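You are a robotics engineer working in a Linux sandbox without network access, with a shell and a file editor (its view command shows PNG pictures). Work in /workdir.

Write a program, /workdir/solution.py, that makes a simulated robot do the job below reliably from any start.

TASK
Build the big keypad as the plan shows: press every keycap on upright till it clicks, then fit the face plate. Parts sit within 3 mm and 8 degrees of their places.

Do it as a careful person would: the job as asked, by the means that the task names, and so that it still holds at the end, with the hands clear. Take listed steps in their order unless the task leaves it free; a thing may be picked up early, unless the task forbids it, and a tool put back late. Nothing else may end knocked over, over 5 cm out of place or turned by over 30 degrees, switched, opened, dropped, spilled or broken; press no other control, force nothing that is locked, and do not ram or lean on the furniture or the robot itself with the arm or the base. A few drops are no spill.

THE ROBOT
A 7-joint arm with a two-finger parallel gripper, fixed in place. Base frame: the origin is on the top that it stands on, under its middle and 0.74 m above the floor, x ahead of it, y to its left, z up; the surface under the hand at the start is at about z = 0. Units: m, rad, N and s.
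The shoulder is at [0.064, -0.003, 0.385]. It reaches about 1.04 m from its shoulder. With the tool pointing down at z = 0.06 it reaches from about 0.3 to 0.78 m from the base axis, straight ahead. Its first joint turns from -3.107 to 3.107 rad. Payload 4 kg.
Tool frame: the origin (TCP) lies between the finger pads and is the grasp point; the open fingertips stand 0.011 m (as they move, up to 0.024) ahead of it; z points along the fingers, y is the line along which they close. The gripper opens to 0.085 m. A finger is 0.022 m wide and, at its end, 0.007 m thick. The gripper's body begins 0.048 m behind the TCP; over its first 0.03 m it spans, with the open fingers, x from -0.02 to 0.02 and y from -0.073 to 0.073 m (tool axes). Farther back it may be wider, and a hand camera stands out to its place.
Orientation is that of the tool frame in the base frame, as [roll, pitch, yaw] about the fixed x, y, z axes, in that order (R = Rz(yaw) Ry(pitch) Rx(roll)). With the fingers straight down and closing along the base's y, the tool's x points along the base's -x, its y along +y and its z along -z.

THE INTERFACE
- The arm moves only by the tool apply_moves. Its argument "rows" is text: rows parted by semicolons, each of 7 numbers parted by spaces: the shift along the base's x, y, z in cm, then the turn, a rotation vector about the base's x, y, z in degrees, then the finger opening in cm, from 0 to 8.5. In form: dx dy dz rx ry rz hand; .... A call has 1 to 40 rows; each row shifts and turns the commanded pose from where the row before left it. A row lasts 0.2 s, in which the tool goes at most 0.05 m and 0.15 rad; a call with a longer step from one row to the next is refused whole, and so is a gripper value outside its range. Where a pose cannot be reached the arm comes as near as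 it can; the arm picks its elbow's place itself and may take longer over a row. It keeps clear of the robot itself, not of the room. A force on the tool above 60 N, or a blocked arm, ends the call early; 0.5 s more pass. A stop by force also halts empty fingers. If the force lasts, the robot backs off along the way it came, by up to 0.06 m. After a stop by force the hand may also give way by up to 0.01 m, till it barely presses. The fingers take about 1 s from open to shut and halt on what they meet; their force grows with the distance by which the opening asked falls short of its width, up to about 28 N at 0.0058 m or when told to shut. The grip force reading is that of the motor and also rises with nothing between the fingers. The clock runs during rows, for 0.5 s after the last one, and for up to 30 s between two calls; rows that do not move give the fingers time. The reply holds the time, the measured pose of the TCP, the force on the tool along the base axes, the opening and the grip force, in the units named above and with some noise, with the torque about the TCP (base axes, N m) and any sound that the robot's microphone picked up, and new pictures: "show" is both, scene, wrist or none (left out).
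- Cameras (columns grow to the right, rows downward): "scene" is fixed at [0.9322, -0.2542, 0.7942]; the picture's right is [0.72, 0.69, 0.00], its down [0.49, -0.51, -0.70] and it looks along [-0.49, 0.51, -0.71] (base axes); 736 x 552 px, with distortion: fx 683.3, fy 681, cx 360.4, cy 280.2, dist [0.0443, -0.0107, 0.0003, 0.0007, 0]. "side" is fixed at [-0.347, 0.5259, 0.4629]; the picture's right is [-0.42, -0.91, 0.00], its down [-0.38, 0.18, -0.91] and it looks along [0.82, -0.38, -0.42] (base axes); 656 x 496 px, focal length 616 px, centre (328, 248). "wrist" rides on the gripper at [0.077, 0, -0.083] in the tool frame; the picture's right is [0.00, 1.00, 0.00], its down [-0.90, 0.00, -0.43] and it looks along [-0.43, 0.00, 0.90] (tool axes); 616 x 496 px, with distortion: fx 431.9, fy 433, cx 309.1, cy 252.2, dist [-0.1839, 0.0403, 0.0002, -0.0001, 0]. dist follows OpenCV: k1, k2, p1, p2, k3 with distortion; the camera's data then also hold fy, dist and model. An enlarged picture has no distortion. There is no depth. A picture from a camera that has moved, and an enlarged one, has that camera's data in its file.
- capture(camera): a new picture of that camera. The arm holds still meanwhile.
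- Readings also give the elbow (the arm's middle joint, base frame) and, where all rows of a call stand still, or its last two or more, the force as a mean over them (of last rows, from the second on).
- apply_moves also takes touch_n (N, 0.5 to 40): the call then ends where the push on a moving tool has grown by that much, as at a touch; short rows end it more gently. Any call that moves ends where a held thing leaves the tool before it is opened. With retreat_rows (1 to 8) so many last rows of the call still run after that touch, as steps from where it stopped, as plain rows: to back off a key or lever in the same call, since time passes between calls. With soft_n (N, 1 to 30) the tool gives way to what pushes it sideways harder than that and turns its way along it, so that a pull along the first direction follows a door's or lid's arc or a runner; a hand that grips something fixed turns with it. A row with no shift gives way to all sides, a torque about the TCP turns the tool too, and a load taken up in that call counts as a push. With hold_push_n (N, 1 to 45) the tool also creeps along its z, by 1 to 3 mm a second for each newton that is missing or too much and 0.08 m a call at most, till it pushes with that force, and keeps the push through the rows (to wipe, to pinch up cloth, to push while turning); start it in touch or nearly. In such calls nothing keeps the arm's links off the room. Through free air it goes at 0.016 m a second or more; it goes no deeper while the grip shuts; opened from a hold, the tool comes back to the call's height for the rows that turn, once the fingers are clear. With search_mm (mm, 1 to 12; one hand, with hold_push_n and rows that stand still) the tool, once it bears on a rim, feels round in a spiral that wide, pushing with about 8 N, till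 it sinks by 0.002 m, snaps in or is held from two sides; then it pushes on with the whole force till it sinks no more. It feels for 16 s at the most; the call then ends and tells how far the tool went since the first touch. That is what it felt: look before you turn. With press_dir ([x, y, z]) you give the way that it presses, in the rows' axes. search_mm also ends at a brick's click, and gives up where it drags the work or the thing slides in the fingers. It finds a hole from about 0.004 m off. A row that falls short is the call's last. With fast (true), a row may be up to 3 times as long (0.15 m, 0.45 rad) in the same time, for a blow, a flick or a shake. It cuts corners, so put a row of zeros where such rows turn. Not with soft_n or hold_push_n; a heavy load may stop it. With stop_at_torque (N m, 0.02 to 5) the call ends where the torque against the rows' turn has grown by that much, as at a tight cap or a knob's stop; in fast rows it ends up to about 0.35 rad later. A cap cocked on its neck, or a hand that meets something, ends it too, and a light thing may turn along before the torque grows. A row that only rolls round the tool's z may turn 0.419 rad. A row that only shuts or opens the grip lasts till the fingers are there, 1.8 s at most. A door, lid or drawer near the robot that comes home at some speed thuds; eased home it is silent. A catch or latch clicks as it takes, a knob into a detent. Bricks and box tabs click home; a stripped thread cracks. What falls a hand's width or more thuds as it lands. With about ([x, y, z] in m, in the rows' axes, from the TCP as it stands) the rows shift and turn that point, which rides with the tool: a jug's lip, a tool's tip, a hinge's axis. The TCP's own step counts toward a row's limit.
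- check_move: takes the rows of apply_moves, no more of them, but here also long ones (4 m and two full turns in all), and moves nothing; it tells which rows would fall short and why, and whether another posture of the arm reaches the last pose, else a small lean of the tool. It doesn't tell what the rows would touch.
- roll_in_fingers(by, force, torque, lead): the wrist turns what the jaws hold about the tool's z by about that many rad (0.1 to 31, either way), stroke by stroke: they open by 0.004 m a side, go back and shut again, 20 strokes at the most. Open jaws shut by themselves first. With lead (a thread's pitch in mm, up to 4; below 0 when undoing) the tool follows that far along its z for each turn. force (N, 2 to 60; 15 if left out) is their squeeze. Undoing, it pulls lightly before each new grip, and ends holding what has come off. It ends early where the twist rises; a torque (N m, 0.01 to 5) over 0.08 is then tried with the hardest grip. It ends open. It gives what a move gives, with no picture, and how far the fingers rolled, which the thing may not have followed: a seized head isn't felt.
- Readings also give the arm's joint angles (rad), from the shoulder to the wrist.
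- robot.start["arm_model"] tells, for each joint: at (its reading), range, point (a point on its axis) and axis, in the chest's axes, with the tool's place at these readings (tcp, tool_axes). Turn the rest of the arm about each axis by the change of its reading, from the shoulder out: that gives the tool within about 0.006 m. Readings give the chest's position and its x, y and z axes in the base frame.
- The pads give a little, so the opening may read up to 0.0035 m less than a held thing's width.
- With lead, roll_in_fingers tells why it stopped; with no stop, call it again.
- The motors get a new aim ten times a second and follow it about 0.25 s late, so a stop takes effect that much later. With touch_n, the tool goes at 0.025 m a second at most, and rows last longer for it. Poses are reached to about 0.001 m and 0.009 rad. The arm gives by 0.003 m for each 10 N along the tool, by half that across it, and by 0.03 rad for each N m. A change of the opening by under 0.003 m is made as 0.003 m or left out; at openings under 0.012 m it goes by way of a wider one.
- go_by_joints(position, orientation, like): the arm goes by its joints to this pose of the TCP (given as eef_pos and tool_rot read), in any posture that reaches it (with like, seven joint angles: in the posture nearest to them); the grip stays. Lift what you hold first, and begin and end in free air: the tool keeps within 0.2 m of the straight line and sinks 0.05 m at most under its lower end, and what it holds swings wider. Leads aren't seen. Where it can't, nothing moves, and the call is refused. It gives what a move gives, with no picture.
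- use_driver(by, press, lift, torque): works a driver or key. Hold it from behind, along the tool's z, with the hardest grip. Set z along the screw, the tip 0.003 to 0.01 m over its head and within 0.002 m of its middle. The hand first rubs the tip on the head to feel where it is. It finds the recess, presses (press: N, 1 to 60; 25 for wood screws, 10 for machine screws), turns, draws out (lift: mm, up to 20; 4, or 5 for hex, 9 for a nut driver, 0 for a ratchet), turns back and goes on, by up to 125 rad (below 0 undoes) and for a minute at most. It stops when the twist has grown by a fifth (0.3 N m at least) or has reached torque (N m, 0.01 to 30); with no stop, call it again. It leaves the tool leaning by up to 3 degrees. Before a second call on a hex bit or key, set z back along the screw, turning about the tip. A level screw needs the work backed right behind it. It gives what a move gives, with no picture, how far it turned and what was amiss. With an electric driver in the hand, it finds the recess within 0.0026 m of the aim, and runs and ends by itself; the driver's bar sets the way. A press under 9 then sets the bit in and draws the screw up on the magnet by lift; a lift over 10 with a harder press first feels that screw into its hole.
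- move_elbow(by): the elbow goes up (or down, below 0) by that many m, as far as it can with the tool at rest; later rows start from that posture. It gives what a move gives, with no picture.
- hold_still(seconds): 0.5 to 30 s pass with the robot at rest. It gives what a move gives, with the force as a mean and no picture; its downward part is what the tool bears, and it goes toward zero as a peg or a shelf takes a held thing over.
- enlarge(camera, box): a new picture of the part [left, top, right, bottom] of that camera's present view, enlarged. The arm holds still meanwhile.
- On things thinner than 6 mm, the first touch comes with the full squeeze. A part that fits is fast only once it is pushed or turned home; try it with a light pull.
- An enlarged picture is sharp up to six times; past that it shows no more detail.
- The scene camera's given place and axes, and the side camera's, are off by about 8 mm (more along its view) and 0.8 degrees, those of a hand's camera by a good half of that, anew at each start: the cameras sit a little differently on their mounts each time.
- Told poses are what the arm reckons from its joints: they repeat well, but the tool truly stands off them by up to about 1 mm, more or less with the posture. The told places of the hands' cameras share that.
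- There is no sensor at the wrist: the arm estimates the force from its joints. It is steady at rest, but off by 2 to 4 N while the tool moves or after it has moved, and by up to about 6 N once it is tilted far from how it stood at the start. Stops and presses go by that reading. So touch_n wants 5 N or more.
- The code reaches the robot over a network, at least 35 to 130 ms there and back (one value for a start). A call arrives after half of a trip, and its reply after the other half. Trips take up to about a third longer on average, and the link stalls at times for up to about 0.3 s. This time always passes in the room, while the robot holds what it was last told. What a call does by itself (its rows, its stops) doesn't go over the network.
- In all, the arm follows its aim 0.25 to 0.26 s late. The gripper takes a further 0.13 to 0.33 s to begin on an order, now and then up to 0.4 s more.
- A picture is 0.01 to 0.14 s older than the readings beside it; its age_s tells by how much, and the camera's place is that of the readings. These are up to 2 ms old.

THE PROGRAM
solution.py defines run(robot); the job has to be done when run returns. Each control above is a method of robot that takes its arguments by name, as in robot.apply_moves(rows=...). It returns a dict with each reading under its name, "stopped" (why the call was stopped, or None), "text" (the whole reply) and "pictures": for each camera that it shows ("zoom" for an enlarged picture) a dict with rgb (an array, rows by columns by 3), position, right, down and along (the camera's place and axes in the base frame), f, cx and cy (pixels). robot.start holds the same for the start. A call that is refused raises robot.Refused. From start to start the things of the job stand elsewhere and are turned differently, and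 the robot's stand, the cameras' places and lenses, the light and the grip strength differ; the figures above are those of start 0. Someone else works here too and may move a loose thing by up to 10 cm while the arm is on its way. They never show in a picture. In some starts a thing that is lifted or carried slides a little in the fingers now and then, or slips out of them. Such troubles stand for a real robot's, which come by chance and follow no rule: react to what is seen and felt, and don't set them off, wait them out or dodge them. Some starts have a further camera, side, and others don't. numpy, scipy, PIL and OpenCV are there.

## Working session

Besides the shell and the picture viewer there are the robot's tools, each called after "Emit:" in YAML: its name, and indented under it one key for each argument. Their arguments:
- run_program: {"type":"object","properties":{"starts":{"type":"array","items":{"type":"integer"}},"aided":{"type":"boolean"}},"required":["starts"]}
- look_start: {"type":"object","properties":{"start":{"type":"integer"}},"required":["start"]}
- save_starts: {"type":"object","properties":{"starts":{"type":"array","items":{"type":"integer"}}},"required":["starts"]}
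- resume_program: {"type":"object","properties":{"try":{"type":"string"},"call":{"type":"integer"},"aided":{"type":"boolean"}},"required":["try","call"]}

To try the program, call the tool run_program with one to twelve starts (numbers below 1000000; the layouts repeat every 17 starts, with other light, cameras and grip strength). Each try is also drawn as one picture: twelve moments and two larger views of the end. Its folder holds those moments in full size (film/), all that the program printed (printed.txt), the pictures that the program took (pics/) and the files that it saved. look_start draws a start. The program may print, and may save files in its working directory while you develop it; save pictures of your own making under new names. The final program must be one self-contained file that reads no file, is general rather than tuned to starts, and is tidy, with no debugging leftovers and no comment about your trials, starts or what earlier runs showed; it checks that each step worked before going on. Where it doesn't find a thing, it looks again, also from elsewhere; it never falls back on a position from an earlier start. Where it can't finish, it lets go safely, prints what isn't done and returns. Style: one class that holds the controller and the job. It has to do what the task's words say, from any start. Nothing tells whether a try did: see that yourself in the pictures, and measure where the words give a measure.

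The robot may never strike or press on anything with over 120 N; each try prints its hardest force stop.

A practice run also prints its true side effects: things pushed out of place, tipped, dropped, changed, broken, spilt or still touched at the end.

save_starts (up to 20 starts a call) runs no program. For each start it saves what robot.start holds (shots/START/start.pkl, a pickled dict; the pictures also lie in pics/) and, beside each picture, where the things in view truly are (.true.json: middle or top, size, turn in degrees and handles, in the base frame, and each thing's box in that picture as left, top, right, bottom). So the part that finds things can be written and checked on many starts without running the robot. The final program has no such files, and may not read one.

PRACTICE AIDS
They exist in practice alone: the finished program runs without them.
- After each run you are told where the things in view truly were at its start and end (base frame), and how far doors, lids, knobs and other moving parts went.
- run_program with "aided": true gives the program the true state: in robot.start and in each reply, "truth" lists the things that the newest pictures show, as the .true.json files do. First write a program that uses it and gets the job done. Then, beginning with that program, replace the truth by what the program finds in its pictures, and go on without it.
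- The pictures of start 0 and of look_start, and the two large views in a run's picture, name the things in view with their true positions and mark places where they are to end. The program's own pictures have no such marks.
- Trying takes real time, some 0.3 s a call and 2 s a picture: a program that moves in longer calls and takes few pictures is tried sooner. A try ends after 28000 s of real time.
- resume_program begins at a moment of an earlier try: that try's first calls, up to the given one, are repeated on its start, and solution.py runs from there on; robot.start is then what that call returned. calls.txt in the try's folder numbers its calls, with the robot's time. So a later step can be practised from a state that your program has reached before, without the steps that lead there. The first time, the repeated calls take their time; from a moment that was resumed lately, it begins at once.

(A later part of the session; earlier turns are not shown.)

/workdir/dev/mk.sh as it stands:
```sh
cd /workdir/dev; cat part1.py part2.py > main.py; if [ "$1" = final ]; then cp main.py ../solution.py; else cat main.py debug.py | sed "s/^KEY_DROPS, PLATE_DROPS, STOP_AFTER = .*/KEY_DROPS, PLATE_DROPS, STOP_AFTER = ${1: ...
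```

```bash
cd /workdir/dev; sed -n 1,430p part2.py
```

```text
# ---------------------------------------------------------------- the arm

def arm_model(start):
    """The joints and the tool at some joint angles, in the base frame."""
    model, chest = start["arm_model"], shift(*start["chest position"])
    chest[:3, :3] = np.transpose(start["chest axes"])
    tool = shift(*model["tcp"])
    tool[:3, :3] = np.transpose(model["tool_axes"])
    return SimpleNamespace(joints=np.array(model["at"]), limits=np.array(model["range"]), tool=chest @ tool,
                           points=apply(chest, model["point"]), axes=np.array(model["axis"]) @ chest[:3, :3].T)


def posture_at(arm, joints):
    """Where the tool, the shoulder, the elbow and the wrist are, and how the joints move the tool."""
    links = np.tile(np.eye(4), (len(joints), 1, 1))
    links[:, :3, :3] = Rotation.from_rotvec(arm.axes * (joints - arm.joints)[:, None]).as_matrix()
    links[:, :3, 3] = arm.points - np.einsum("nij,nj->ni", links[:, :3, :3], arm.points)
    frames = np.array(list(accumulate(links, np.matmul)))
    points = np.einsum("nij,nj->ni", frames[:, :3, :3], arm.points) + frames[:, :3, 3]
    axes = np.einsum("nij,nj->ni", frames[:, :3, :3], arm.axes)
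    tool = frames[-1] @ arm.tool
    line = (points[5] - points[1]) / np.linalg.norm(points[5] - points[1])
    return SimpleNamespace(joints=joints, tool=tool, shoulder=points[1], elbow=points[3], wrist=points[5],
                           line=line, jacobian=np.vstack([np.cross(axes, tool[:3, 3] - points).T, axes.T]))


def swivel_of(posture):
    """How far the elbow is turned to the right, round the line from the shoulder to the wrist."""
    right, upper_arm = np.cross(posture.line, (0, 0, 1)), posture.elbow - posture.shoulder
    return np.arctan2(upper_arm @ right, upper_arm @ np.cross(right, posture.line))


def follow(arm, posture, poses, swivel=0.0):
    """The postures in which the arm passes poses: it moves its joints as little as it can.

    With swivel, the elbow also turns by that much at each pose.
    """
    for pose in poses:
        free = np.linalg.svd(posture.jacobian)[2][-1] if swivel else np.zeros(len(posture.joints))
        extra = swivel and free * swivel / (posture.line @ posture.jacobian[3:, :3] @ free[:3])
        for change in (extra, 0.0):
            change += np.linalg.pinv(posture.jacobian) @ np.concatenate(difference(posture.tool, pose))
            posture = posture_at(arm, posture.joints + np.clip(change, -0.6, 0.6))
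        yield posture


def swing_elbow(arm, posture, angle):
    """The postures through which the elbow swings by an angle while the tool is at rest."""
    count = int(np.ceil(abs(angle) / 0.1))
    return [posture, *follow(arm, posture, [posture.tool] * count, angle / max(count, 1))]


# ---------------------------------------------------------------- the hand

def attitude(heading, lean, roll=0.0):
    return turn(z=heading) @ turn(y=-lean) @ turn(x=np.pi + roll)


def angles_of(tool):
    heading, pitch, roll = Rotation.from_matrix((tool @ turn(x=np.pi))[:3, :3]).as_euler("ZYX")
    return heading, -pitch, roll


def pinch(heading, lean, depth):
    """The tool's pose, in a face's frame, that centres the pads on its sides, depth below it."""
    tool = attitude(heading, lean)
    across, along = np.meshgrid(np.linspace(-PAD_HALF_WIDTH, PAD_HALF_WIDTH, 23),
                                np.linspace(FINGERTIP - 0.037, FINGERTIP, 38))
    pad = apply(tool, np.stack([across, np.zeros_like(across), along], -1)).reshape(-1, 3)
    drop = -depth - pad[:, 2].min()
    x, y, _ = pad[pad[:, 2] + drop <= 0].mean(0)
    return shift(-x, -y, drop) @ tool


def way_out(grasp):
    """Two poses from a grasp on: straight up past the neighbours, then back along the fingers."""
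    raised = shift(z=0.018) @ grasp
    return [raised, raised @ shift(z=-0.045)]


def fingertip_height(tool):
    return apply(tool, [(side * PAD_HALF_WIDTH, 0, FINGERTIP) for side in (-1, 1)])[:, 2].min()


def clearance(tool, opening, obstacles):
    """The least distance of the hand from some points; below zero where they are inside it."""
    points = apply(inverse(tool), obstacles)
    points[:, 1] = np.abs(points[:, 1])
    boxes = np.concatenate([np.array(FINGER_BOXES) + (0, opening / 2, 0), BODY_BOXES])
    boxes[len(FINGER_BOXES):, 0, 1] = -boxes[len(FINGER_BOXES):, 1, 1]
    outside = np.maximum(boxes[:, :1] - points, points - boxes[:, 1:])
    return (np.linalg.norm(np.maximum(outside, 0), axis=-1) + np.minimum(outside.max(-1), 0)).min()


def walls(pose, rectangle, bottom, top):
    """Points on the sides of a block."""
    rim = outline(rectangle, 0.003, 0)[:, :3]
    return apply(pose, np.vstack([rim + (0, 0, z) for z in np.arange(top, bottom, -0.004)]))


class KeypadBuilder:
    """Drives the arm, and builds the keypad with it."""

    def __init__(self, robot):
        self.robot = robot
        self.clicked = False
        self.note(robot.start)
        self.opening = WIDE_OPEN
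        self.arm = arm_model(robot.start)
        joints = np.vstack([self.arm.points, self.arm.tool[:3, 3]])
        self.shoulder = np.r_[joints[0, :2], joints[1, 2]]
        self.upper_arm, self.forearm, self.hand_length = np.linalg.norm(np.diff(joints[1::2], axis=0), axis=1)
        self.lens = make_view(robot.start["pictures"]["wrist"])
        self.camera_on_tool = inverse(self.tool) @ self.lens.told
        self.mount = np.eye(4)  # corrects the told pose of the hand's camera
        self.skews = []  # how far held keycaps look turned, though they sit square to the pads
        self.bench = None  # the board's pose as first seen, which tells where the shelves are
        self.stance = None  # a posture from which the arm gets everywhere
        self.board = None
        self.plate = None
        self.keys = {}  # the loose keycaps whose places are known
        self.last_seen = None  # where a keycap went missing
        self.seated = set()
        self.failed_grasps = []

    # ------------------------------------------------------------ moving

    def note(self, reply):
        """Take in the readings of a reply; tells whether the call ran to its end."""
        self.reading = reply
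        self.tool = shift(*reply["eef_pos"])
        self.tool[:3, :3] = Rotation.from_euler("xyz", reply["tool_rot"]).as_matrix()
        self.clicked |= any(word in str(reply.get("heard")) for word in ("snap", "click"))
        return not reply.get("stopped")

    def command(self, control, **arguments):
        """Move the arm by one of the robot's controls; tells whether the call ran to its end."""
        try:
            return self.note(control(**arguments))
        except self.robot.Refused:
            return False

    def rows(self, path):
        numbers = [[*(100 * move), *np.degrees(rotation), 100 * self.opening]
                   for move, rotation in map(difference, path, path[1:])]
        return ";".join(" ".join(f"{number:.4f}" for number in row) for row in numbers)

    def move(self, poses, step=0.047, **options):
        """Go straight from pose to pose; tells whether the arm got through unstopped."""
        path = steps([self.tool, *poses], step, 0.145)
        return all(self.command(self.robot.apply_moves, rows=self.rows(path[first:first + 41]), **options)
                   for first in range(0, len(path) - 1, 40))

    def lift(self, height):
        return self.move([shift(z=height) @ self.tool], step=0.015)

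    def rise_to(self, height):
        if self.tool[2, 3] < height:
            self.lift(height - self.tool[2, 3])

    def touch_down(self, target, force=TOUCH, step=0.004):
        """Sink to a pose, or till the hand meets something twice at the same height and eases off."""
        for _ in range(5):
            height = self.tool[2, 3]
            if self.move([target], step=step, touch_n=force):
                return
            if height - self.tool[2, 3] < 0.001:
                break
        self.lift(0.0006)

    def settle(self, target):
        """Take out what the arm is left short of a pose; tells whether it is about there."""
        for _ in range(2):
            if close_to(self.tool, target, 0.001, 0.012) or not self.move([target, target]):
                break
        return close_to(self.tool, target, 0.003, 0.03)

    def set_opening(self, opening):
        self.opening = opening
        self.move([self.tool])

    def holding(self):
        return self.opening == 0 and self.reading["gripper_width"] > 0.003

    def holds(self, width):
        return self.holding() and width - 0.004 < self.reading["gripper_width"] < width + 0.002

    def push_down(self, force, **options):
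        """Press straight down with a force for a moment."""
        self.command(self.robot.apply_moves, rows=self.rows([self.tool] * 6), hold_push_n=force,
                     press_dir=[0, 0, -1], **options)

    def azimuth(self, point):
        return np.arctan2(point[1] - self.shoulder[1], point[0] - self.shoulder[0])

    def wrist_of(self, tool):
        return apply(tool, (0, 0, -self.hand_length))

    def twist_of(self, tool):
        """About how far the last joint is from the middle of its range."""
        return wrap(angles_of(tool)[0] - self.azimuth(self.wrist_of(tool)) - 0.5 * self.elbow_side())

    def reachable(self, tool):
        """Whether the wrist is neither too near the shoulder nor too far from it."""
        span = np.linalg.norm(self.wrist_of(tool) - self.shoulder)
        return 0.265 < span < self.upper_arm + self.forearm - 0.012

    def elbow_side(self):
        """1 if the front of the bench lies to the right of the arm, else -1."""
        return np.sign(np.cross(self.bench[:3, 3] - self.shoulder, self.bench[:3, 1])[2])

    def posture(self):
        return posture_at(self.arm, np.array(self.reading["joint angles"]))

    def room(self, posture):
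        """The margins of a posture: elbow swung out, over the table, off the shelves and the stops."""
        _, y, z = apply(inverse(self.bench), np.linspace(posture.elbow, posture.wrist, 9)).T
        shelves = np.hypot(np.maximum(SHELF_FRONT - y, 0), np.maximum(SHELF_HEIGHT - z, 0)).min()
        stops = np.minimum(posture.joints - self.arm.limits[:, 0], self.arm.limits[:, 1] - posture.joints)
        swivel = self.elbow_side() * swivel_of(posture) - np.interp(posture.joints[3], (2.0, 2.25), (0.35, 0.7))
        return np.r_[swivel, z[0] - 0.22, shelves - ARM_ROOM, stops - 0.04]

    def route(self, end, height, long_way, timing):
        """Poses that swing round the shoulder to the end, no lower than height on the way.

        The hand turns the short or the long way round, within the part of the way that timing names.
        """
        def polar(tool):
            heading, lean, roll = angles_of(tool)
            x, y, z = tool[:3, 3]
            azimuth = self.azimuth((x, y))
            radius = np.linalg.norm((x, y) - self.shoulder[:2])
            return np.array([azimuth, radius, max(z, height), heading - azimuth, lean, roll])

        if apart(self.tool, end) < 0.01 and close_to(self.tool, end, 0.1, 0.15):
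            return [end]
        first = polar(self.tool)
        change = wrap(polar(end) - first)
        change[3] -= long_way * 2 * np.pi * np.sign(change[3])
        count = 2 + int(max(apart(self.tool, end) / 0.038, np.abs(change[3:]).max() / 0.27))
        poses = []
        for part in np.linspace(0, 1, min(count, 24)):
            parts = np.repeat([part, np.interp(part, timing, (0, 1))], 3)
            azimuth, radius, z, twist, lean, roll = first + change * parts
            x, y = self.shoulder[:2] + radius * np.array([np.cos(azimuth), np.sin(azimuth)])
            poses.append(shift(x, y, z) @ attitude(azimuth + twist, lean, roll))
        return poses + [end]

    def plan_travel(self, end, height, then):
        """By how much the elbow has to rise first, and the routes on which the arm then has room."""
        if not all(map(self.reachable, [end, *then])):
            return 0, []
        posture = self.posture()
        least = np.minimum(self.room(posture), 0) - 0.002
        swings = (0, 0.3, -0.3, 0.15, -0.15, 0.6, -0.6, 0.9, -0.9, 1.2)
        if self.elbow_side() * swivel_of(posture) < 0.12:
            swings, least[0] = [0], -np.inf
        for long_way in (False, True):
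            routes = [self.route(end, height, long_way, timing) for timing in ((0, 1), (0.5, 1), (0, 0.5))]
            paths = [steps([self.tool, *poses, *then], 0.06, 0.3) for poses in routes]
            for swing in swings:
                swung = swing_elbow(self.arm, posture, self.elbow_side() * swing)
                roomy = [poses for poses, path in zip(routes, paths)
                         if all(np.all(self.room(passed) >= least)
                                for passed in chain(swung, follow(self.arm, swung[-1], path)))]
                if roomy:
                    return swung[-1].elbow[2] - posture.elbow[2], roomy
        return 0, []

    def in_reach(self, poses):
        return "would fall short" not in self.robot.check_move(rows=self.rows([self.tool, *poses]))

    def travel(self, end, height=0.1, then=()):
        """Bring the tool over the things on the table to a pose, if it can go on from there as told.

        The elbow doesn't always go as foreseen, so the way on is checked again on arrival.
        """
        arrived = False
        for _ in range(7):
            rise, routes = self.plan_travel(end, height, then)
            if rise:
                if not self.command(self.robot.move_elbow, by=float(rise)):
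                    break
            elif arrived:
                return bool(routes)
            else:
                poses = next((poses for poses in routes if self.in_reach([*poses, *then])), None)
                arrived = poses is not None and self.move(poses + [end])
                if not arrived:
                    break
        return False

    def go_by_joints(self, tool, joints):
        orientation = Rotation.from_matrix(tool[:3, :3]).as_euler("xyz")
        self.command(self.robot.go_by_joints, position=tool[:3, 3].tolist(), orientation=orientation.tolist(),
                     like=joints.tolist())

    def take_up_stance(self):
        """Go to free air before the board, and swing the elbow out to the front of the bench."""
        point = apply(self.bench, (0, -0.17, 0.22))
        stance = shift(*point) @ attitude(self.azimuth(point), 0)
        if self.travel(stance, 0.15):
            posture = self.posture()
            if self.elbow_side() * swivel_of(posture) < 0.5:
                swing = 0.7 * self.elbow_side() - swivel_of(posture)
                self.go_by_joints(stance, swing_elbow(self.arm, posture, swing)[-1].joints)
            self.stance = self.posture()
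        elif self.stance is not None:
            self.rise_to(0.18)
            self.move([shift(*(0.04 * np.sign(point - self.tool[:3, 3])[:2])) @ self.tool])
            self.go_by_joints(self.stance.tool, self.stance.joints)

    # ------------------------------------------------------------ looking

    def picture(self):
        return make_view(self.robot.capture(camera="wrist")["pictures"]["wrist"], self.mount)

    def close_up(self, pose, half):
        """An enlarged picture of what lies within half of a pose."""
        self.lens.camera = self.tool @ self.camera_on_tool @ self.mount
        pixels = project(self.lens, apply(pose, grid(half, half).reshape(-1, 3)))
        corners = np.clip([pixels.min(0), pixels.max(0)], 0, self.lens.size).astype(int)
        if np.any(corners[1] - corners[0] < 40):
            return self.picture()
        reply = self.robot.enlarge(camera="wrist", box=corners.ravel().tolist())
        return make_view(reply["pictures"]["zoom"], self.mount)

    def aim(self, point, distance, twist, lean):
        """The tool's pose at which the hand's camera has a point in the middle of its picture."""
        tool = attitude(self.azimuth(point) + twist, lean)
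        return shift(*(point - apply(tool @ self.camera_on_tool, (0, 0, distance)))) @ tool

    def look_at(self, point, distance, twist=0.0, lean=0.44):
        """A picture of a point, from as near to the wished attitude as the arm can get, or None."""
        changes = sorted(product(np.arange(-1.2, 1.3, 0.4), np.arange(-0.6, 0.5, 0.15)),
                         key=lambda change: 0.4 * abs(change[0]) + abs(change[1]))
        poses = [self.aim(np.asarray(point), distance, twist + more_twist, lean + more_lean)
                 for more_twist, more_lean in changes]
        if not self.holding():
            self.opening = WIDE_OPEN
        if any(map(self.travel, list(filter(self.reachable, poses))[:5])):
            return self.picture()
        self.take_up_stance()
        return None

    def board_guesses(self):
        """Poses at which the fixed cameras see something like the board, then some beside those."""
        for camera in ("scene", "side"):
            if camera in self.robot.start["pictures"]:
                view = make_view(self.robot.capture(camera=camera)["pictures"][camera])
                yield match_pattern(view, shift(*self.shoulder[:2], BOARD_HEIGHT), 0.7, greenness, board_pattern)
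        for angle in (0.5, -1.0, -0.5):
            yield shift(*self.shoulder) @ turn(z=angle) @ shift(*-self.shoulder) @ self.bench

    def find_board(self):
        """Find the board, and learn from it how the hand's camera sits."""
        for self.bench in self.board_guesses():
            self.take_up_stance()
            view = self.look_at(self.bench[:3, 3], 0.3)
            board = view and see_board(view, self.bench, 0.2)
            if board is not None:
                if not close_to(board, self.bench, 0.15, 0.6):
                    self.bench = board
                if self.calibrate(board):
                    return True
        return False

    def calibrate(self, board):
        """Fit the board's pose and the camera's mount to views from all round; tells whether they agree."""
        middle = apply(board, (*CIRCUIT[:2], 0))
        views, boards = [], []
        for twist, lean in ((0, 0.5), (0, -0.2), (-1.5, 0.15), (0, 0.15), (1.5, 0.15)):
            view = self.look_at(middle, 0.22, twist, lean)
            seen = view and see_board(view, board, 0.06)
            if seen is not None:
                views.append(view)
                boards.append(seen)
        if len(views) < 3:
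            return False
        traces = [trace_outlines(view, seen, board_outlines(view, seen), 0.0015)
                  for view, seen in zip(views, boards)]

        def errors(amounts):
            mount, pose = nudge(self.mount, amounts[:6]), nudge(boards[0], amounts[6:], LEVEL_AXES)
            return np.concatenate([edge_errors(trace, view.told @ mount, pose)
                                   for view, trace in zip(views, traces)])

        amounts = least_squares(errors, np.zeros(10), loss="soft_l1", f_scale=0.0004, x_scale=0.001).x
        if np.median(np.abs(errors(amounts))) > 0.0006:
            return False
        self.mount, self.board = nudge(self.mount, amounts[:6]), nudge(boards[0], amounts[6:], LEVEL_AXES)
        return True

    def square_up_camera(self):
        """Correct the camera's mount round the tool's z, by how skew the held keycaps have looked."""
        if len(self.skews) >= len(SEATS):
            correction = turn(z=-np.median(self.skews))
            self.mount = inverse(self.camera_on_tool) @ correction @ self.camera_on_tool @ self.mount
            self.skews.clear()

    def track_board(self, view):
        """Correct the board's pose by a picture; tells whether the board is seen about where it was."""
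        least_share = 0.33 if self.holding() else 0.5  # a held part hides some of it
        board = fit_board(view, self.board, (0.005, 0.003, 0.0015), FLAT_AXES, self.seated, least_share)
        if board is not None:
            self.board = board
        return board is not None

    def find_board_again(self):
        """Look at the whole board from above and note where it is now; tells whether it was seen."""
        for distance, twist in ((0.26, 0.0), (0.34, 0.8), (0.34, -0.8)):
            view = self.look_at(apply(self.board, (*CIRCUIT[:2], 0)), distance, twist)
            if view and self.track_board(view):
                return True
            board = view and see_board(view, self.board, 0.16, self.seated)
            if board is not None:
                self.board = levelled(board, self.board[2, 3])
                return self.track_board(view)
        return False

    def table_height(self):
        return self.board[2, 3] - BOARD_HEIGHT

    def seat(self, name):
        return self.board @ shift(*SEATS[name], SEATED_TOP)

    def note_keys(self, keys):
        """Add readings to the stock of loose keycaps, unless better ones gainsay them."""
        known = [key for key in self.keys.values() if all(key.name != new.name for new in keys)
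```

```bash
cd /workdir/dev; sed -n 430,840p part2.py
```

```text
        known = [key for key in self.keys.values() if all(key.name != new.name for new in keys)
                 or any(key.name == new.name and apart(key.pose, new.pose) < 0.005 for new in keys)]
        self.keys = {key.name: key for key in distinct(known + keys) if key.name not in self.seated}

    def take_stock(self, view):
        """Note the loose keycaps and the plate that a picture shows."""
        lying = self.table_height() + TRAY_FLOOR
        centre = meet_plane(view.camera[:3, 3], view.camera[:3, 2], lying + KEY_HEIGHT)
        keys = see_keys(view, shift(*centre), 0.34)
        if apart(self.board, shift(*centre)) < 0.2:
            keys += see_keys(view, self.board @ shift(z=SEATED_TOP), 0.11)
        self.note_keys(distinct(keys))
        if self.plate is None:
            self.plate = see_plate(view, shift(*centre[:2], lying + PLATE_THICKNESS), 0.2)

    def survey(self, found, first=None):
        """Look from one place after another, beginning at first, till found() is true."""
        places = [apply(self.board, (x, y, 0)) for x, y in LOOKOUTS]
        if first is not None:
            places = sorted(places + [first[:3, 3]], key=lambda place: apart(shift(*place), first))
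        for twist, (x, y, _) in product((0.0, 1.0), places):
            if found():
                break
            view = self.look_at((x, y, self.table_height() + KEY_HEIGHT), 0.3, twist)
            if view:
                self.take_stock(view)
        return found()

    # ------------------------------------------------------------ grasping

    def board_obstacles(self):
        points = [walls(self.board, BOARD_WOOD, -BOARD_HEIGHT, 0)]
        for x, y in DOWELS:
            points += [walls(self.board, (x, y, 0.008, 0.008), 0, POST_TOP),
                       walls(self.board, (x, y, 0.003, 0.003), POST_TOP, DOWEL_TOP)]
        return np.vstack(points)

    def obstacles(self, name=None):
        """Points on all that is known to stand on the table, but for the named part."""
        faces = [key.pose for key in self.keys.values() if key.name != name] + list(map(self.seat, self.seated))
        points = [self.board_obstacles()] + [walls(face, KEY_FACE, -KEY_HEIGHT, 0) for face in faces]
        if self.plate is not None and name != "plate":
            points += [walls(self.plate, PLATE, -PLATE_THICKNESS, 0), walls(self.plate, DISPLAY, 0, DISPLAY_HEIGHT)]
        return np.vstack(points)

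    def can_place(self, tool, posts, margin=0.0):
        """Whether the hand can let go at a pose over the board."""
        return (self.reachable(tool) and abs(angles_of(tool)[1]) < 0.55
                and clearance(tool, SEAT_OPENING, posts) > margin)

    def plan_grasps(self, name, face, seat, sides, depths, opening):
        """Ways to take a part by the block under a face, so as to set it on its seat; easiest first."""
        obstacles, posts = self.obstacles(name), self.board_obstacles()
        obstacles = obstacles[np.argsort(np.linalg.norm(obstacles - face[:3, 3], axis=1))[:2500]]
        failures = [grasp for grasp in self.failed_grasps if apart(grasp.face, face) < 0.008]
        plans = []
        for side, lean, depth in product(sides, np.radians(np.arange(-35, 56, 5)), depths):
            grip = pinch(side * np.pi / 2, lean, depth)
            grasp, placed = face @ grip, seat @ grip
            if not all(map(self.reachable, [grasp] + way_out(grasp))):
                continue
            cost = (abs(lean) + 0.08 * abs(self.twist_of(grasp)) + 60 * (depths[0] - depth)
                    + (0.06 * abs(self.twist_of(placed)) if self.can_place(placed, posts, 0.0015) else 0.5)
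                    + 150 * max(0, 0.004 - clearance(grasp, opening, obstacles))
                    + sum(1.0 for failure in failures if failure.side % 2 == side % 2)
                    + sum(0.5 for failure in failures if failure.side == side and abs(failure.lean - lean) < 0.1))
            plans.append(SimpleNamespace(face=face, side=side, lean=lean, depth=depth, grip=grip, cost=cost))
        return sorted(plans, key=lambda plan: plan.cost)

    def approach(self, plans, opening):
        """Go to the ready pose of the first plan that the arm can follow with some play; gives it."""
        self.opening = opening
        for plan in plans[:80]:
            grasp = plan.face @ plan.grip
            raised, ready = way_out(grasp)
            play = [shift(x, y) @ grasp for x, y in product((-0.002, 0.002), repeat=2)]
            if self.travel(ready, then=[raised, *play]):
                return plan
        self.take_up_stance()
        return None

    def grasp(self, plan, face, width):
        """Come down on a part from the ready pose, take it and lift it; gives its pose in the hand."""
        grasp = face @ plan.grip
        raised, ready = way_out(grasp)
        if self.move([ready, raised, raised], step=0.015, touch_n=FIRM_TOUCH) and self.settle(raised):
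            self.touch_down(grasp)
            if fingertip_height(inverse(face) @ self.tool) < -0.0045:
                opening = self.opening
                self.set_opening(0.0)
                if self.holds(width):
                    held = inverse(self.tool) @ face
                    held[1, 3] = 0  # the pads centre it
                    if self.move(way_out(self.tool), step=0.02) and self.holds(width):
                        return held
                    self.put_down_here()
                    return None
                self.set_opening(max(opening, self.reading["gripper_width"] + 0.004))
        self.failed_grasps.append(plan)
        self.move(way_out(self.tool))
        return None

    def put_down_here(self):
        """Lower whatever the fingers hold till it rests on something, let go and draw back."""
        self.move([self.tool])
        if self.holding():
            drop = fingertip_height(self.tool) - self.table_height() + 0.003
            self.touch_down(shift(z=-drop) @ self.tool)
            self.set_opening(min(self.reading["gripper_width"] + 0.008, WIDE_OPEN))
            self.move(way_out(self.tool))

    def carry(self, held, target, thickness):
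        """Carry a part, level and clear of the dowels, to above its target."""
        end = levelled(target, self.board[2, 3] + CARRY_HEIGHT + thickness) @ inverse(held)
        placed = target @ inverse(held)
        way_on = [placed, *way_out(placed)]
        arrived = self.travel(end, end[2, 3], way_on)
        if self.holding() and not arrived:
            self.take_up_stance()
            arrived = self.travel(end, end[2, 3], way_on)
        return arrived and self.holding()

    # ------------------------------------------------------------ the keycaps

    def plan_key(self, name):
        return self.plan_grasps(name, self.keys[name].pose, self.seat(name), range(4), (0.0105, 0.007), KEY_OPENING)

    def pick_key(self, key):
        """Look closely at a keycap and take it; gives its pose in the hand, or None."""
        plan = self.approach(self.plan_key(key.name), KEY_OPENING)
        if not plan:
            return None
        view = self.close_up(key.pose, 0.032)
        face = measure_key(view, key.name, key.pose, ALL_AXES)
        held, self.last_seen = None, key.pose
        if face is not None:
            key.pose = levelled(face) if tilt_of(face) < 0.1 else face
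            key.ink = ink_image(view, key.pose, 0.0125)
            if close_to(key.pose, plan.face, 0.012, 0.15) and not self.on_stem(key):
                held = self.grasp(plan, key.pose, 2 * KEY_FACE[2])
                del self.keys[key.name]
        else:
            del self.keys[key.name]
        return held

    def on_stem(self, key):
        seat = self.seat(key.name)
        return close_to(shift(z=seat[2, 3] - key.pose[2, 3]) @ key.pose, seat, 0.004, 0.14)

    def measure_held_key(self, key, held):
        """Where a keycap now sits in the fingers, or None."""
        expected, across = self.tool @ held, np.abs(held[1, :2]).argmax()
        face = follow_held_key(self.close_up(expected, 0.028), key, expected, across)
        if face is None:
            return None
        held = inverse(self.tool) @ face
        self.skews.append(np.arctan(-held[0, across] / held[1, across]))
        return held

    def hover_over_stem(self, key, held):
        """Carry a keycap to its stem and look at both; gives its pose in the hand, or None."""
        for looked_again in (False, True):
            seat = self.seat(key.name)
            placeable = self.can_place(seat @ inverse(held), self.board_obstacles())
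            if not (placeable and self.carry(held, seat, KEY_HEIGHT)):
                break
            if self.track_board(self.picture()) or looked_again:
                return self.measure_held_key(key, held)
            if not self.find_board_again():
                break
        return None

    def slip_onto_stem(self, key, held, feel):
        """Lower a keycap till its stem is in it, feeling round for it if told; tells whether it is."""
        seat = self.seat(key.name)
        home = seat @ inverse(held)
        over_stem = shift(z=STEM_TOP + KEY_HEIGHT - SEATED_TOP + 0.004) @ home
        if not (self.move([shift(z=0.022) @ over_stem, over_stem, over_stem], step=0.012, touch_n=FIRM_TOUCH)
                and self.settle(over_stem)):
            return False
        self.touch_down(shift(z=-0.007) @ home, FIRM_TOUCH, step=0.002)
        if feel and self.tool[2, 3] - home[2, 3] > 0.0055:
            self.push_down(FIRM_TOUCH, search_mm=4)
        if self.clicked or not self.holding():
            return self.clicked
        held = self.measure_held_key(key, held)
        return held is not None and close_to(self.tool @ held, shift(z=0.0005) @ seat, 0.0032, 0.1)

    def press_home(self, name):
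        """Press a keycap with the shut fingertips till it clicks; tells whether it is home.

        One that bears the hardest push in silence, at the right height, has clicked before.
        """
        face = self.seat(name)[:3, 3]
        self.opening = 0.0
        for heading in (angles_of(self.tool)[0], self.azimuth(face)):
            on_face = shift(*face) @ attitude(heading, 0) @ shift(z=-FINGERTIP)
            if self.travel(shift(z=0.025) @ on_face, then=[on_face]):
                break
        else:
            return False
        self.set_opening(0.0)
        self.clicked = False
        self.move([shift(z=-0.007) @ on_face], step=0.004, touch_n=FIRM_TOUCH)
        on_keycap = abs(self.tool[2, 3] - on_face[2, 3]) < 0.004
        for force in PUSHES:
            if on_keycap and not self.clicked:
                self.push_down(force)
        self.lift(0.05)
        return on_keycap

    def press_on(self, key, held):
        """Put the held keycap on its stem and press it home; tells whether it is."""
        self.clicked = False
        for attempt in range(4):
            measured = self.hover_over_stem(key, held)
            if measured is None:
                break
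            held = measured
            home = self.seat(key.name) @ inverse(held)
            if not self.can_place(home, self.board_obstacles()) or fingertip_height(home) < self.board[2, 3] + 0.004:
                break
            if self.slip_onto_stem(key, held, feel=attempt >= 2):
                self.last_seen = self.seat(key.name)
                self.set_opening(SEAT_OPENING)
                self.lift(0.03)
                return self.clicked or self.press_home(key.name)
            self.lift(0.02)
        self.set_aside(key, held)
        self.find_board_again()
        return False

    def set_aside(self, key, held):
        """Set a keycap down on the free table before the board, where it is easy to take anew."""
        self.move([self.tool])
        obstacles = self.obstacles()
        for y, x in product((-0.17, -0.24, -0.31), (0.08, 0.0, 0.16, -0.08)):
            point = apply(self.board, (x, y, KEY_HEIGHT - BOARD_HEIGHT))
            yaw = self.azimuth(point) + yaw_of(self.tool @ held) - angles_of(self.tool)[0]
            spot = shift(*point) @ turn(z=yaw)
            if self.holding() and np.linalg.norm(obstacles[:, :2] - spot[:2, 3], axis=1).min() > 0.05:
                if self.carry(held, spot, KEY_HEIGHT):
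                    self.keys[key.name] = SimpleNamespace(name=key.name, pose=spot, score=0)
                    break
        self.last_seen = self.tool @ held
        self.put_down_here()

    def check_keys(self):
        """Look at the board; gives the names of the keycaps that are seen upright on their stems."""
        good = set()
        for twist in (0.0, 0.8, -0.8):
            view = len(good) < len(SEATS) and self.look_at(apply(self.board, (*CIRCUIT[:2], 0)), 0.23, twist)
            if view and (self.track_board(view) or self.find_board_again()):
                view = self.close_up(self.board @ shift(*CIRCUIT[:2], SEATED_TOP), 0.085)
                for name in set(SEATS) - good:
                    pose, score = fit_key(view, name, self.seat(name), FLAT_AXES)
                    if score > 0 and close_to(pose, self.seat(name), 0.0025, 0.1):
                        good.add(name)
        return good

    def mount_key(self, key):
        """Bring a keycap home on its stem; tells whether it is."""
        if self.on_stem(key):
            return self.press_home(self.keys.pop(key.name).name)
        held = self.pick_key(key)
        return held is not None and self.press_on(key, held)

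    def next_key(self, names):
        """The keycap to take next: one that lies in the way on the board, or else the easiest."""
        def cost(name):
            astray = inside(apply(inverse(self.board), self.keys[name].pose[:3, 3]), BOARD_WOOD)
            return min([plan.cost for plan in self.plan_key(name)], default=9) - 2 * astray

        return min(names, key=cost)

    def mount_keys(self):
        """Press all keycaps on; tells whether all are seen on their stems in the end."""
        tries = dict.fromkeys(SEATS, 0)
        while True:
            if len(self.seated) == len(SEATS):
                self.square_up_camera()
                self.seated = self.check_keys()
            wanted = [name for name in SEATS if name not in self.seated and tries[name] < 8]
            if not wanted:
                return len(self.seated) == len(SEATS)
            if not self.survey(lambda: all(name in self.keys for name in wanted), self.last_seen):
                for name in wanted:
                    tries[name] += 0 if name in self.keys else 4
                wanted = [name for name in wanted if name in self.keys]
            if wanted:
                name = self.next_key(wanted)
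                tries[name] += 1
                if self.mount_key(self.keys[name]):
                    self.seated.add(name)

    # ------------------------------------------------------------ the face plate

    def plate_seat(self):
        return self.board @ shift(z=POST_TOP + PLATE_THICKNESS)

    def look_at_plate(self, expected):
        """Look at the plate from above; gives its pose, or None if it isn't about there."""
        view = self.look_at(expected[:3, 3], 0.26)
        return view and see_plate(view, expected, 0.12)

    def pick_plate(self):
        """Take the plate by its display; gives its pose in the hand, or None."""
        display = shift(*DISPLAY[:2], DISPLAY_HEIGHT)
        plans = self.plan_grasps("plate", self.plate @ display, self.plate_seat() @ display, (0, 2), (0.016,),
                                 DISPLAY_OPENING)
        plan = self.approach(plans, DISPLAY_OPENING)
        plate = plan and see_plate(self.picture(), self.plate, 0.12)
        if plate is None or not close_to(plate, self.plate, 0.012, 0.1):
            return None
        held = self.grasp(plan, plate @ display, 2 * DISPLAY[3])
        return None if held is None else held @ inverse(display)

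    def measure_held_plate(self, held):
        """Where the plate now sits in the fingers, or None."""
        plate = fit_plate(self.picture(), self.tool @ held, 0.45)
        return None if plate is None else inverse(self.tool) @ plate

    def hover_over_dowels(self, held, seat):
        """Bring the plate, level, to just above the dowels; gives its pose in the hand, or None."""
        over_dowels = shift(z=DOWEL_TOP - POST_TOP + 0.005) @ seat
        for _ in range(4):
            held = self.measure_held_plate(held)
            if held is None or close_to(self.tool @ held, over_dowels, 0.0012, 0.01):
                break
            self.move([over_dowels @ inverse(held)] * 2, step=0.006, touch_n=FIRM_TOUCH)
        return held

    def slip_onto_dowels(self, held, seat):
        """Lower the plate till it meets something; tells whether it is then down on the posts."""
        self.touch_down(shift(z=-0.004) @ seat @ inverse(held))
        if not close_to(self.tool @ held, seat, 0.004, 0.03):
            held = self.measure_held_plate(held)
        return self.holding() and held is not None and close_to(self.tool @ held, seat, 0.004, 0.03)

    def lay_plate(self, held):
        """Carry the plate to the board, lay it over the dowels and let go; tells whether it is down.

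        It stops short of the board first, where the camera sees the board past it. If it catches
        on the dowels, it is lifted and tried a little to each side.
        """
        if not (self.carry(held, self.plate_seat() @ shift(y=-0.085), PLATE_ROOM)
                and self.track_board(self.picture()) and self.carry(held, self.plate_seat(), PLATE_ROOM)):
            return False
        for x, y in ((0, 0), (1, 0), (-1, 0), (0, 1), (0, -1)):
            seat = self.plate_seat() @ shift(0.002 * x, 0.002 * y)
            held = self.hover_over_dowels(held, seat) if self.holding() else None
            if held is None:
                break
            if self.slip_onto_dowels(held, seat):
                self.set_opening(SEAT_OPENING)
                self.move(way_out(self.tool), step=0.015)
                return True
            self.lift(CARRY_HEIGHT - POST_TOP)
        return False

    def plate_is_fitted(self):
        """Whether the plate lies level at the height of the posts, which it only can round the keys."""
        seat = self.plate_seat()
        return close_to(self.plate, shift(*self.plate[:2, 3], seat[2, 3]) @ turn(z=yaw_of(self.plate)), 0.0025, 0.03)

    def mount_plate(self):
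        """Fit the face plate; tells whether it is seen in its place in the end."""
        for _ in range(8):
            last_seen = self.plate
            self.plate = None if last_seen is None else self.look_at_plate(last_seen)
            if not self.survey(lambda: self.plate is not None, last_seen):
                return False
            if self.plate_is_fitted():
                return True
            held = self.pick_plate()
            if held is None:
                continue
            if self.lay_plate(held):
                self.plate = self.plate_seat()
                continue
            self.move([self.tool])
            if not (self.holding() and self.carry(held, self.plate, PLATE_ROOM)):
                self.plate = self.tool @ held
            self.put_down_here()
            self.find_board_again()
        return False

    # ------------------------------------------------------------ the job

    def undone(self):
        """What is left of the job, in words."""
        missing = [name for name in SEATS if name not in self.seated]
        keycaps = f"keycaps not pressed on: {', '.join(missing)}; " if missing else ""
        return ("switch board not found; " if self.board is None else "") + keycaps + "face plate not fitted"

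    def build(self):
        """Do the job and say how it went; the hand ends empty and clear of everything."""
        try:
            built = self.find_board() and self.mount_keys() and self.mount_plate()
        except Exception as error:
            print(f"Stopped by {type(error).__name__}: {error}")
            built = False
        self.put_down_here()
        self.rise_to(0.15)
        print("The keypad is built." if built else f"Not done: {self.undone()}.")


def run(robot):
    KeypadBuilder(robot).build()
```

```bash
cd /workdir/dev; sed -i 's/shift(z=0.0005) @ seat, 0.0032, 0.1)/shift(z=0.001) @ seat, 0.0036, 0.1)/' part2.py; grep -n "0.0036" part2.py; sh mk.sh final; python3 unused.py; cmp main.py ../solution.py && echo same; tail -20 ../solution.py; grep -n -i -E "debug|trace\.txt|pickle|open\(|truth|start [0-9]|trial" ../solution.py; awk '{ if (length($0)>m) m=length($0) } END {print m}' ../solution.py; ls /workdir
```

```text
616:        return held is not None and close_to(self.tool @ held, shift(z=0.001) @ seat, 0.0036, 0.1)
fn run
fn __init__
1395 117 15
same
    def undone(self):
        """What is left of the job, in words."""
        missing = [name for name in SEATS if name not in self.seated]
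        keycaps = f"keycaps not pressed on: {', '.join(missing)}; " if missing else ""
        return ("switch board not found; " if self.board is None else "") + keycaps + "face plate not fitted"

    def build(self):
        """Do the job and say how it went; the hand ends empty and clear of everything."""
        try:
            built = self.find_board() and self.mount_keys() and self.mount_plate()
        except Exception as error:
            print(f"Stopped by {type(error).__name__}: {error}")
            built = False
        self.put_down_here()
        self.rise_to(0.15)
        print("The keypad is built." if built else f"Not done: {self.undone()}.")


def run(robot):
    KeypadBuilder(robot).build()
117
__pycache__
dev
pics
runs
shots
solution.py
start0
view
```

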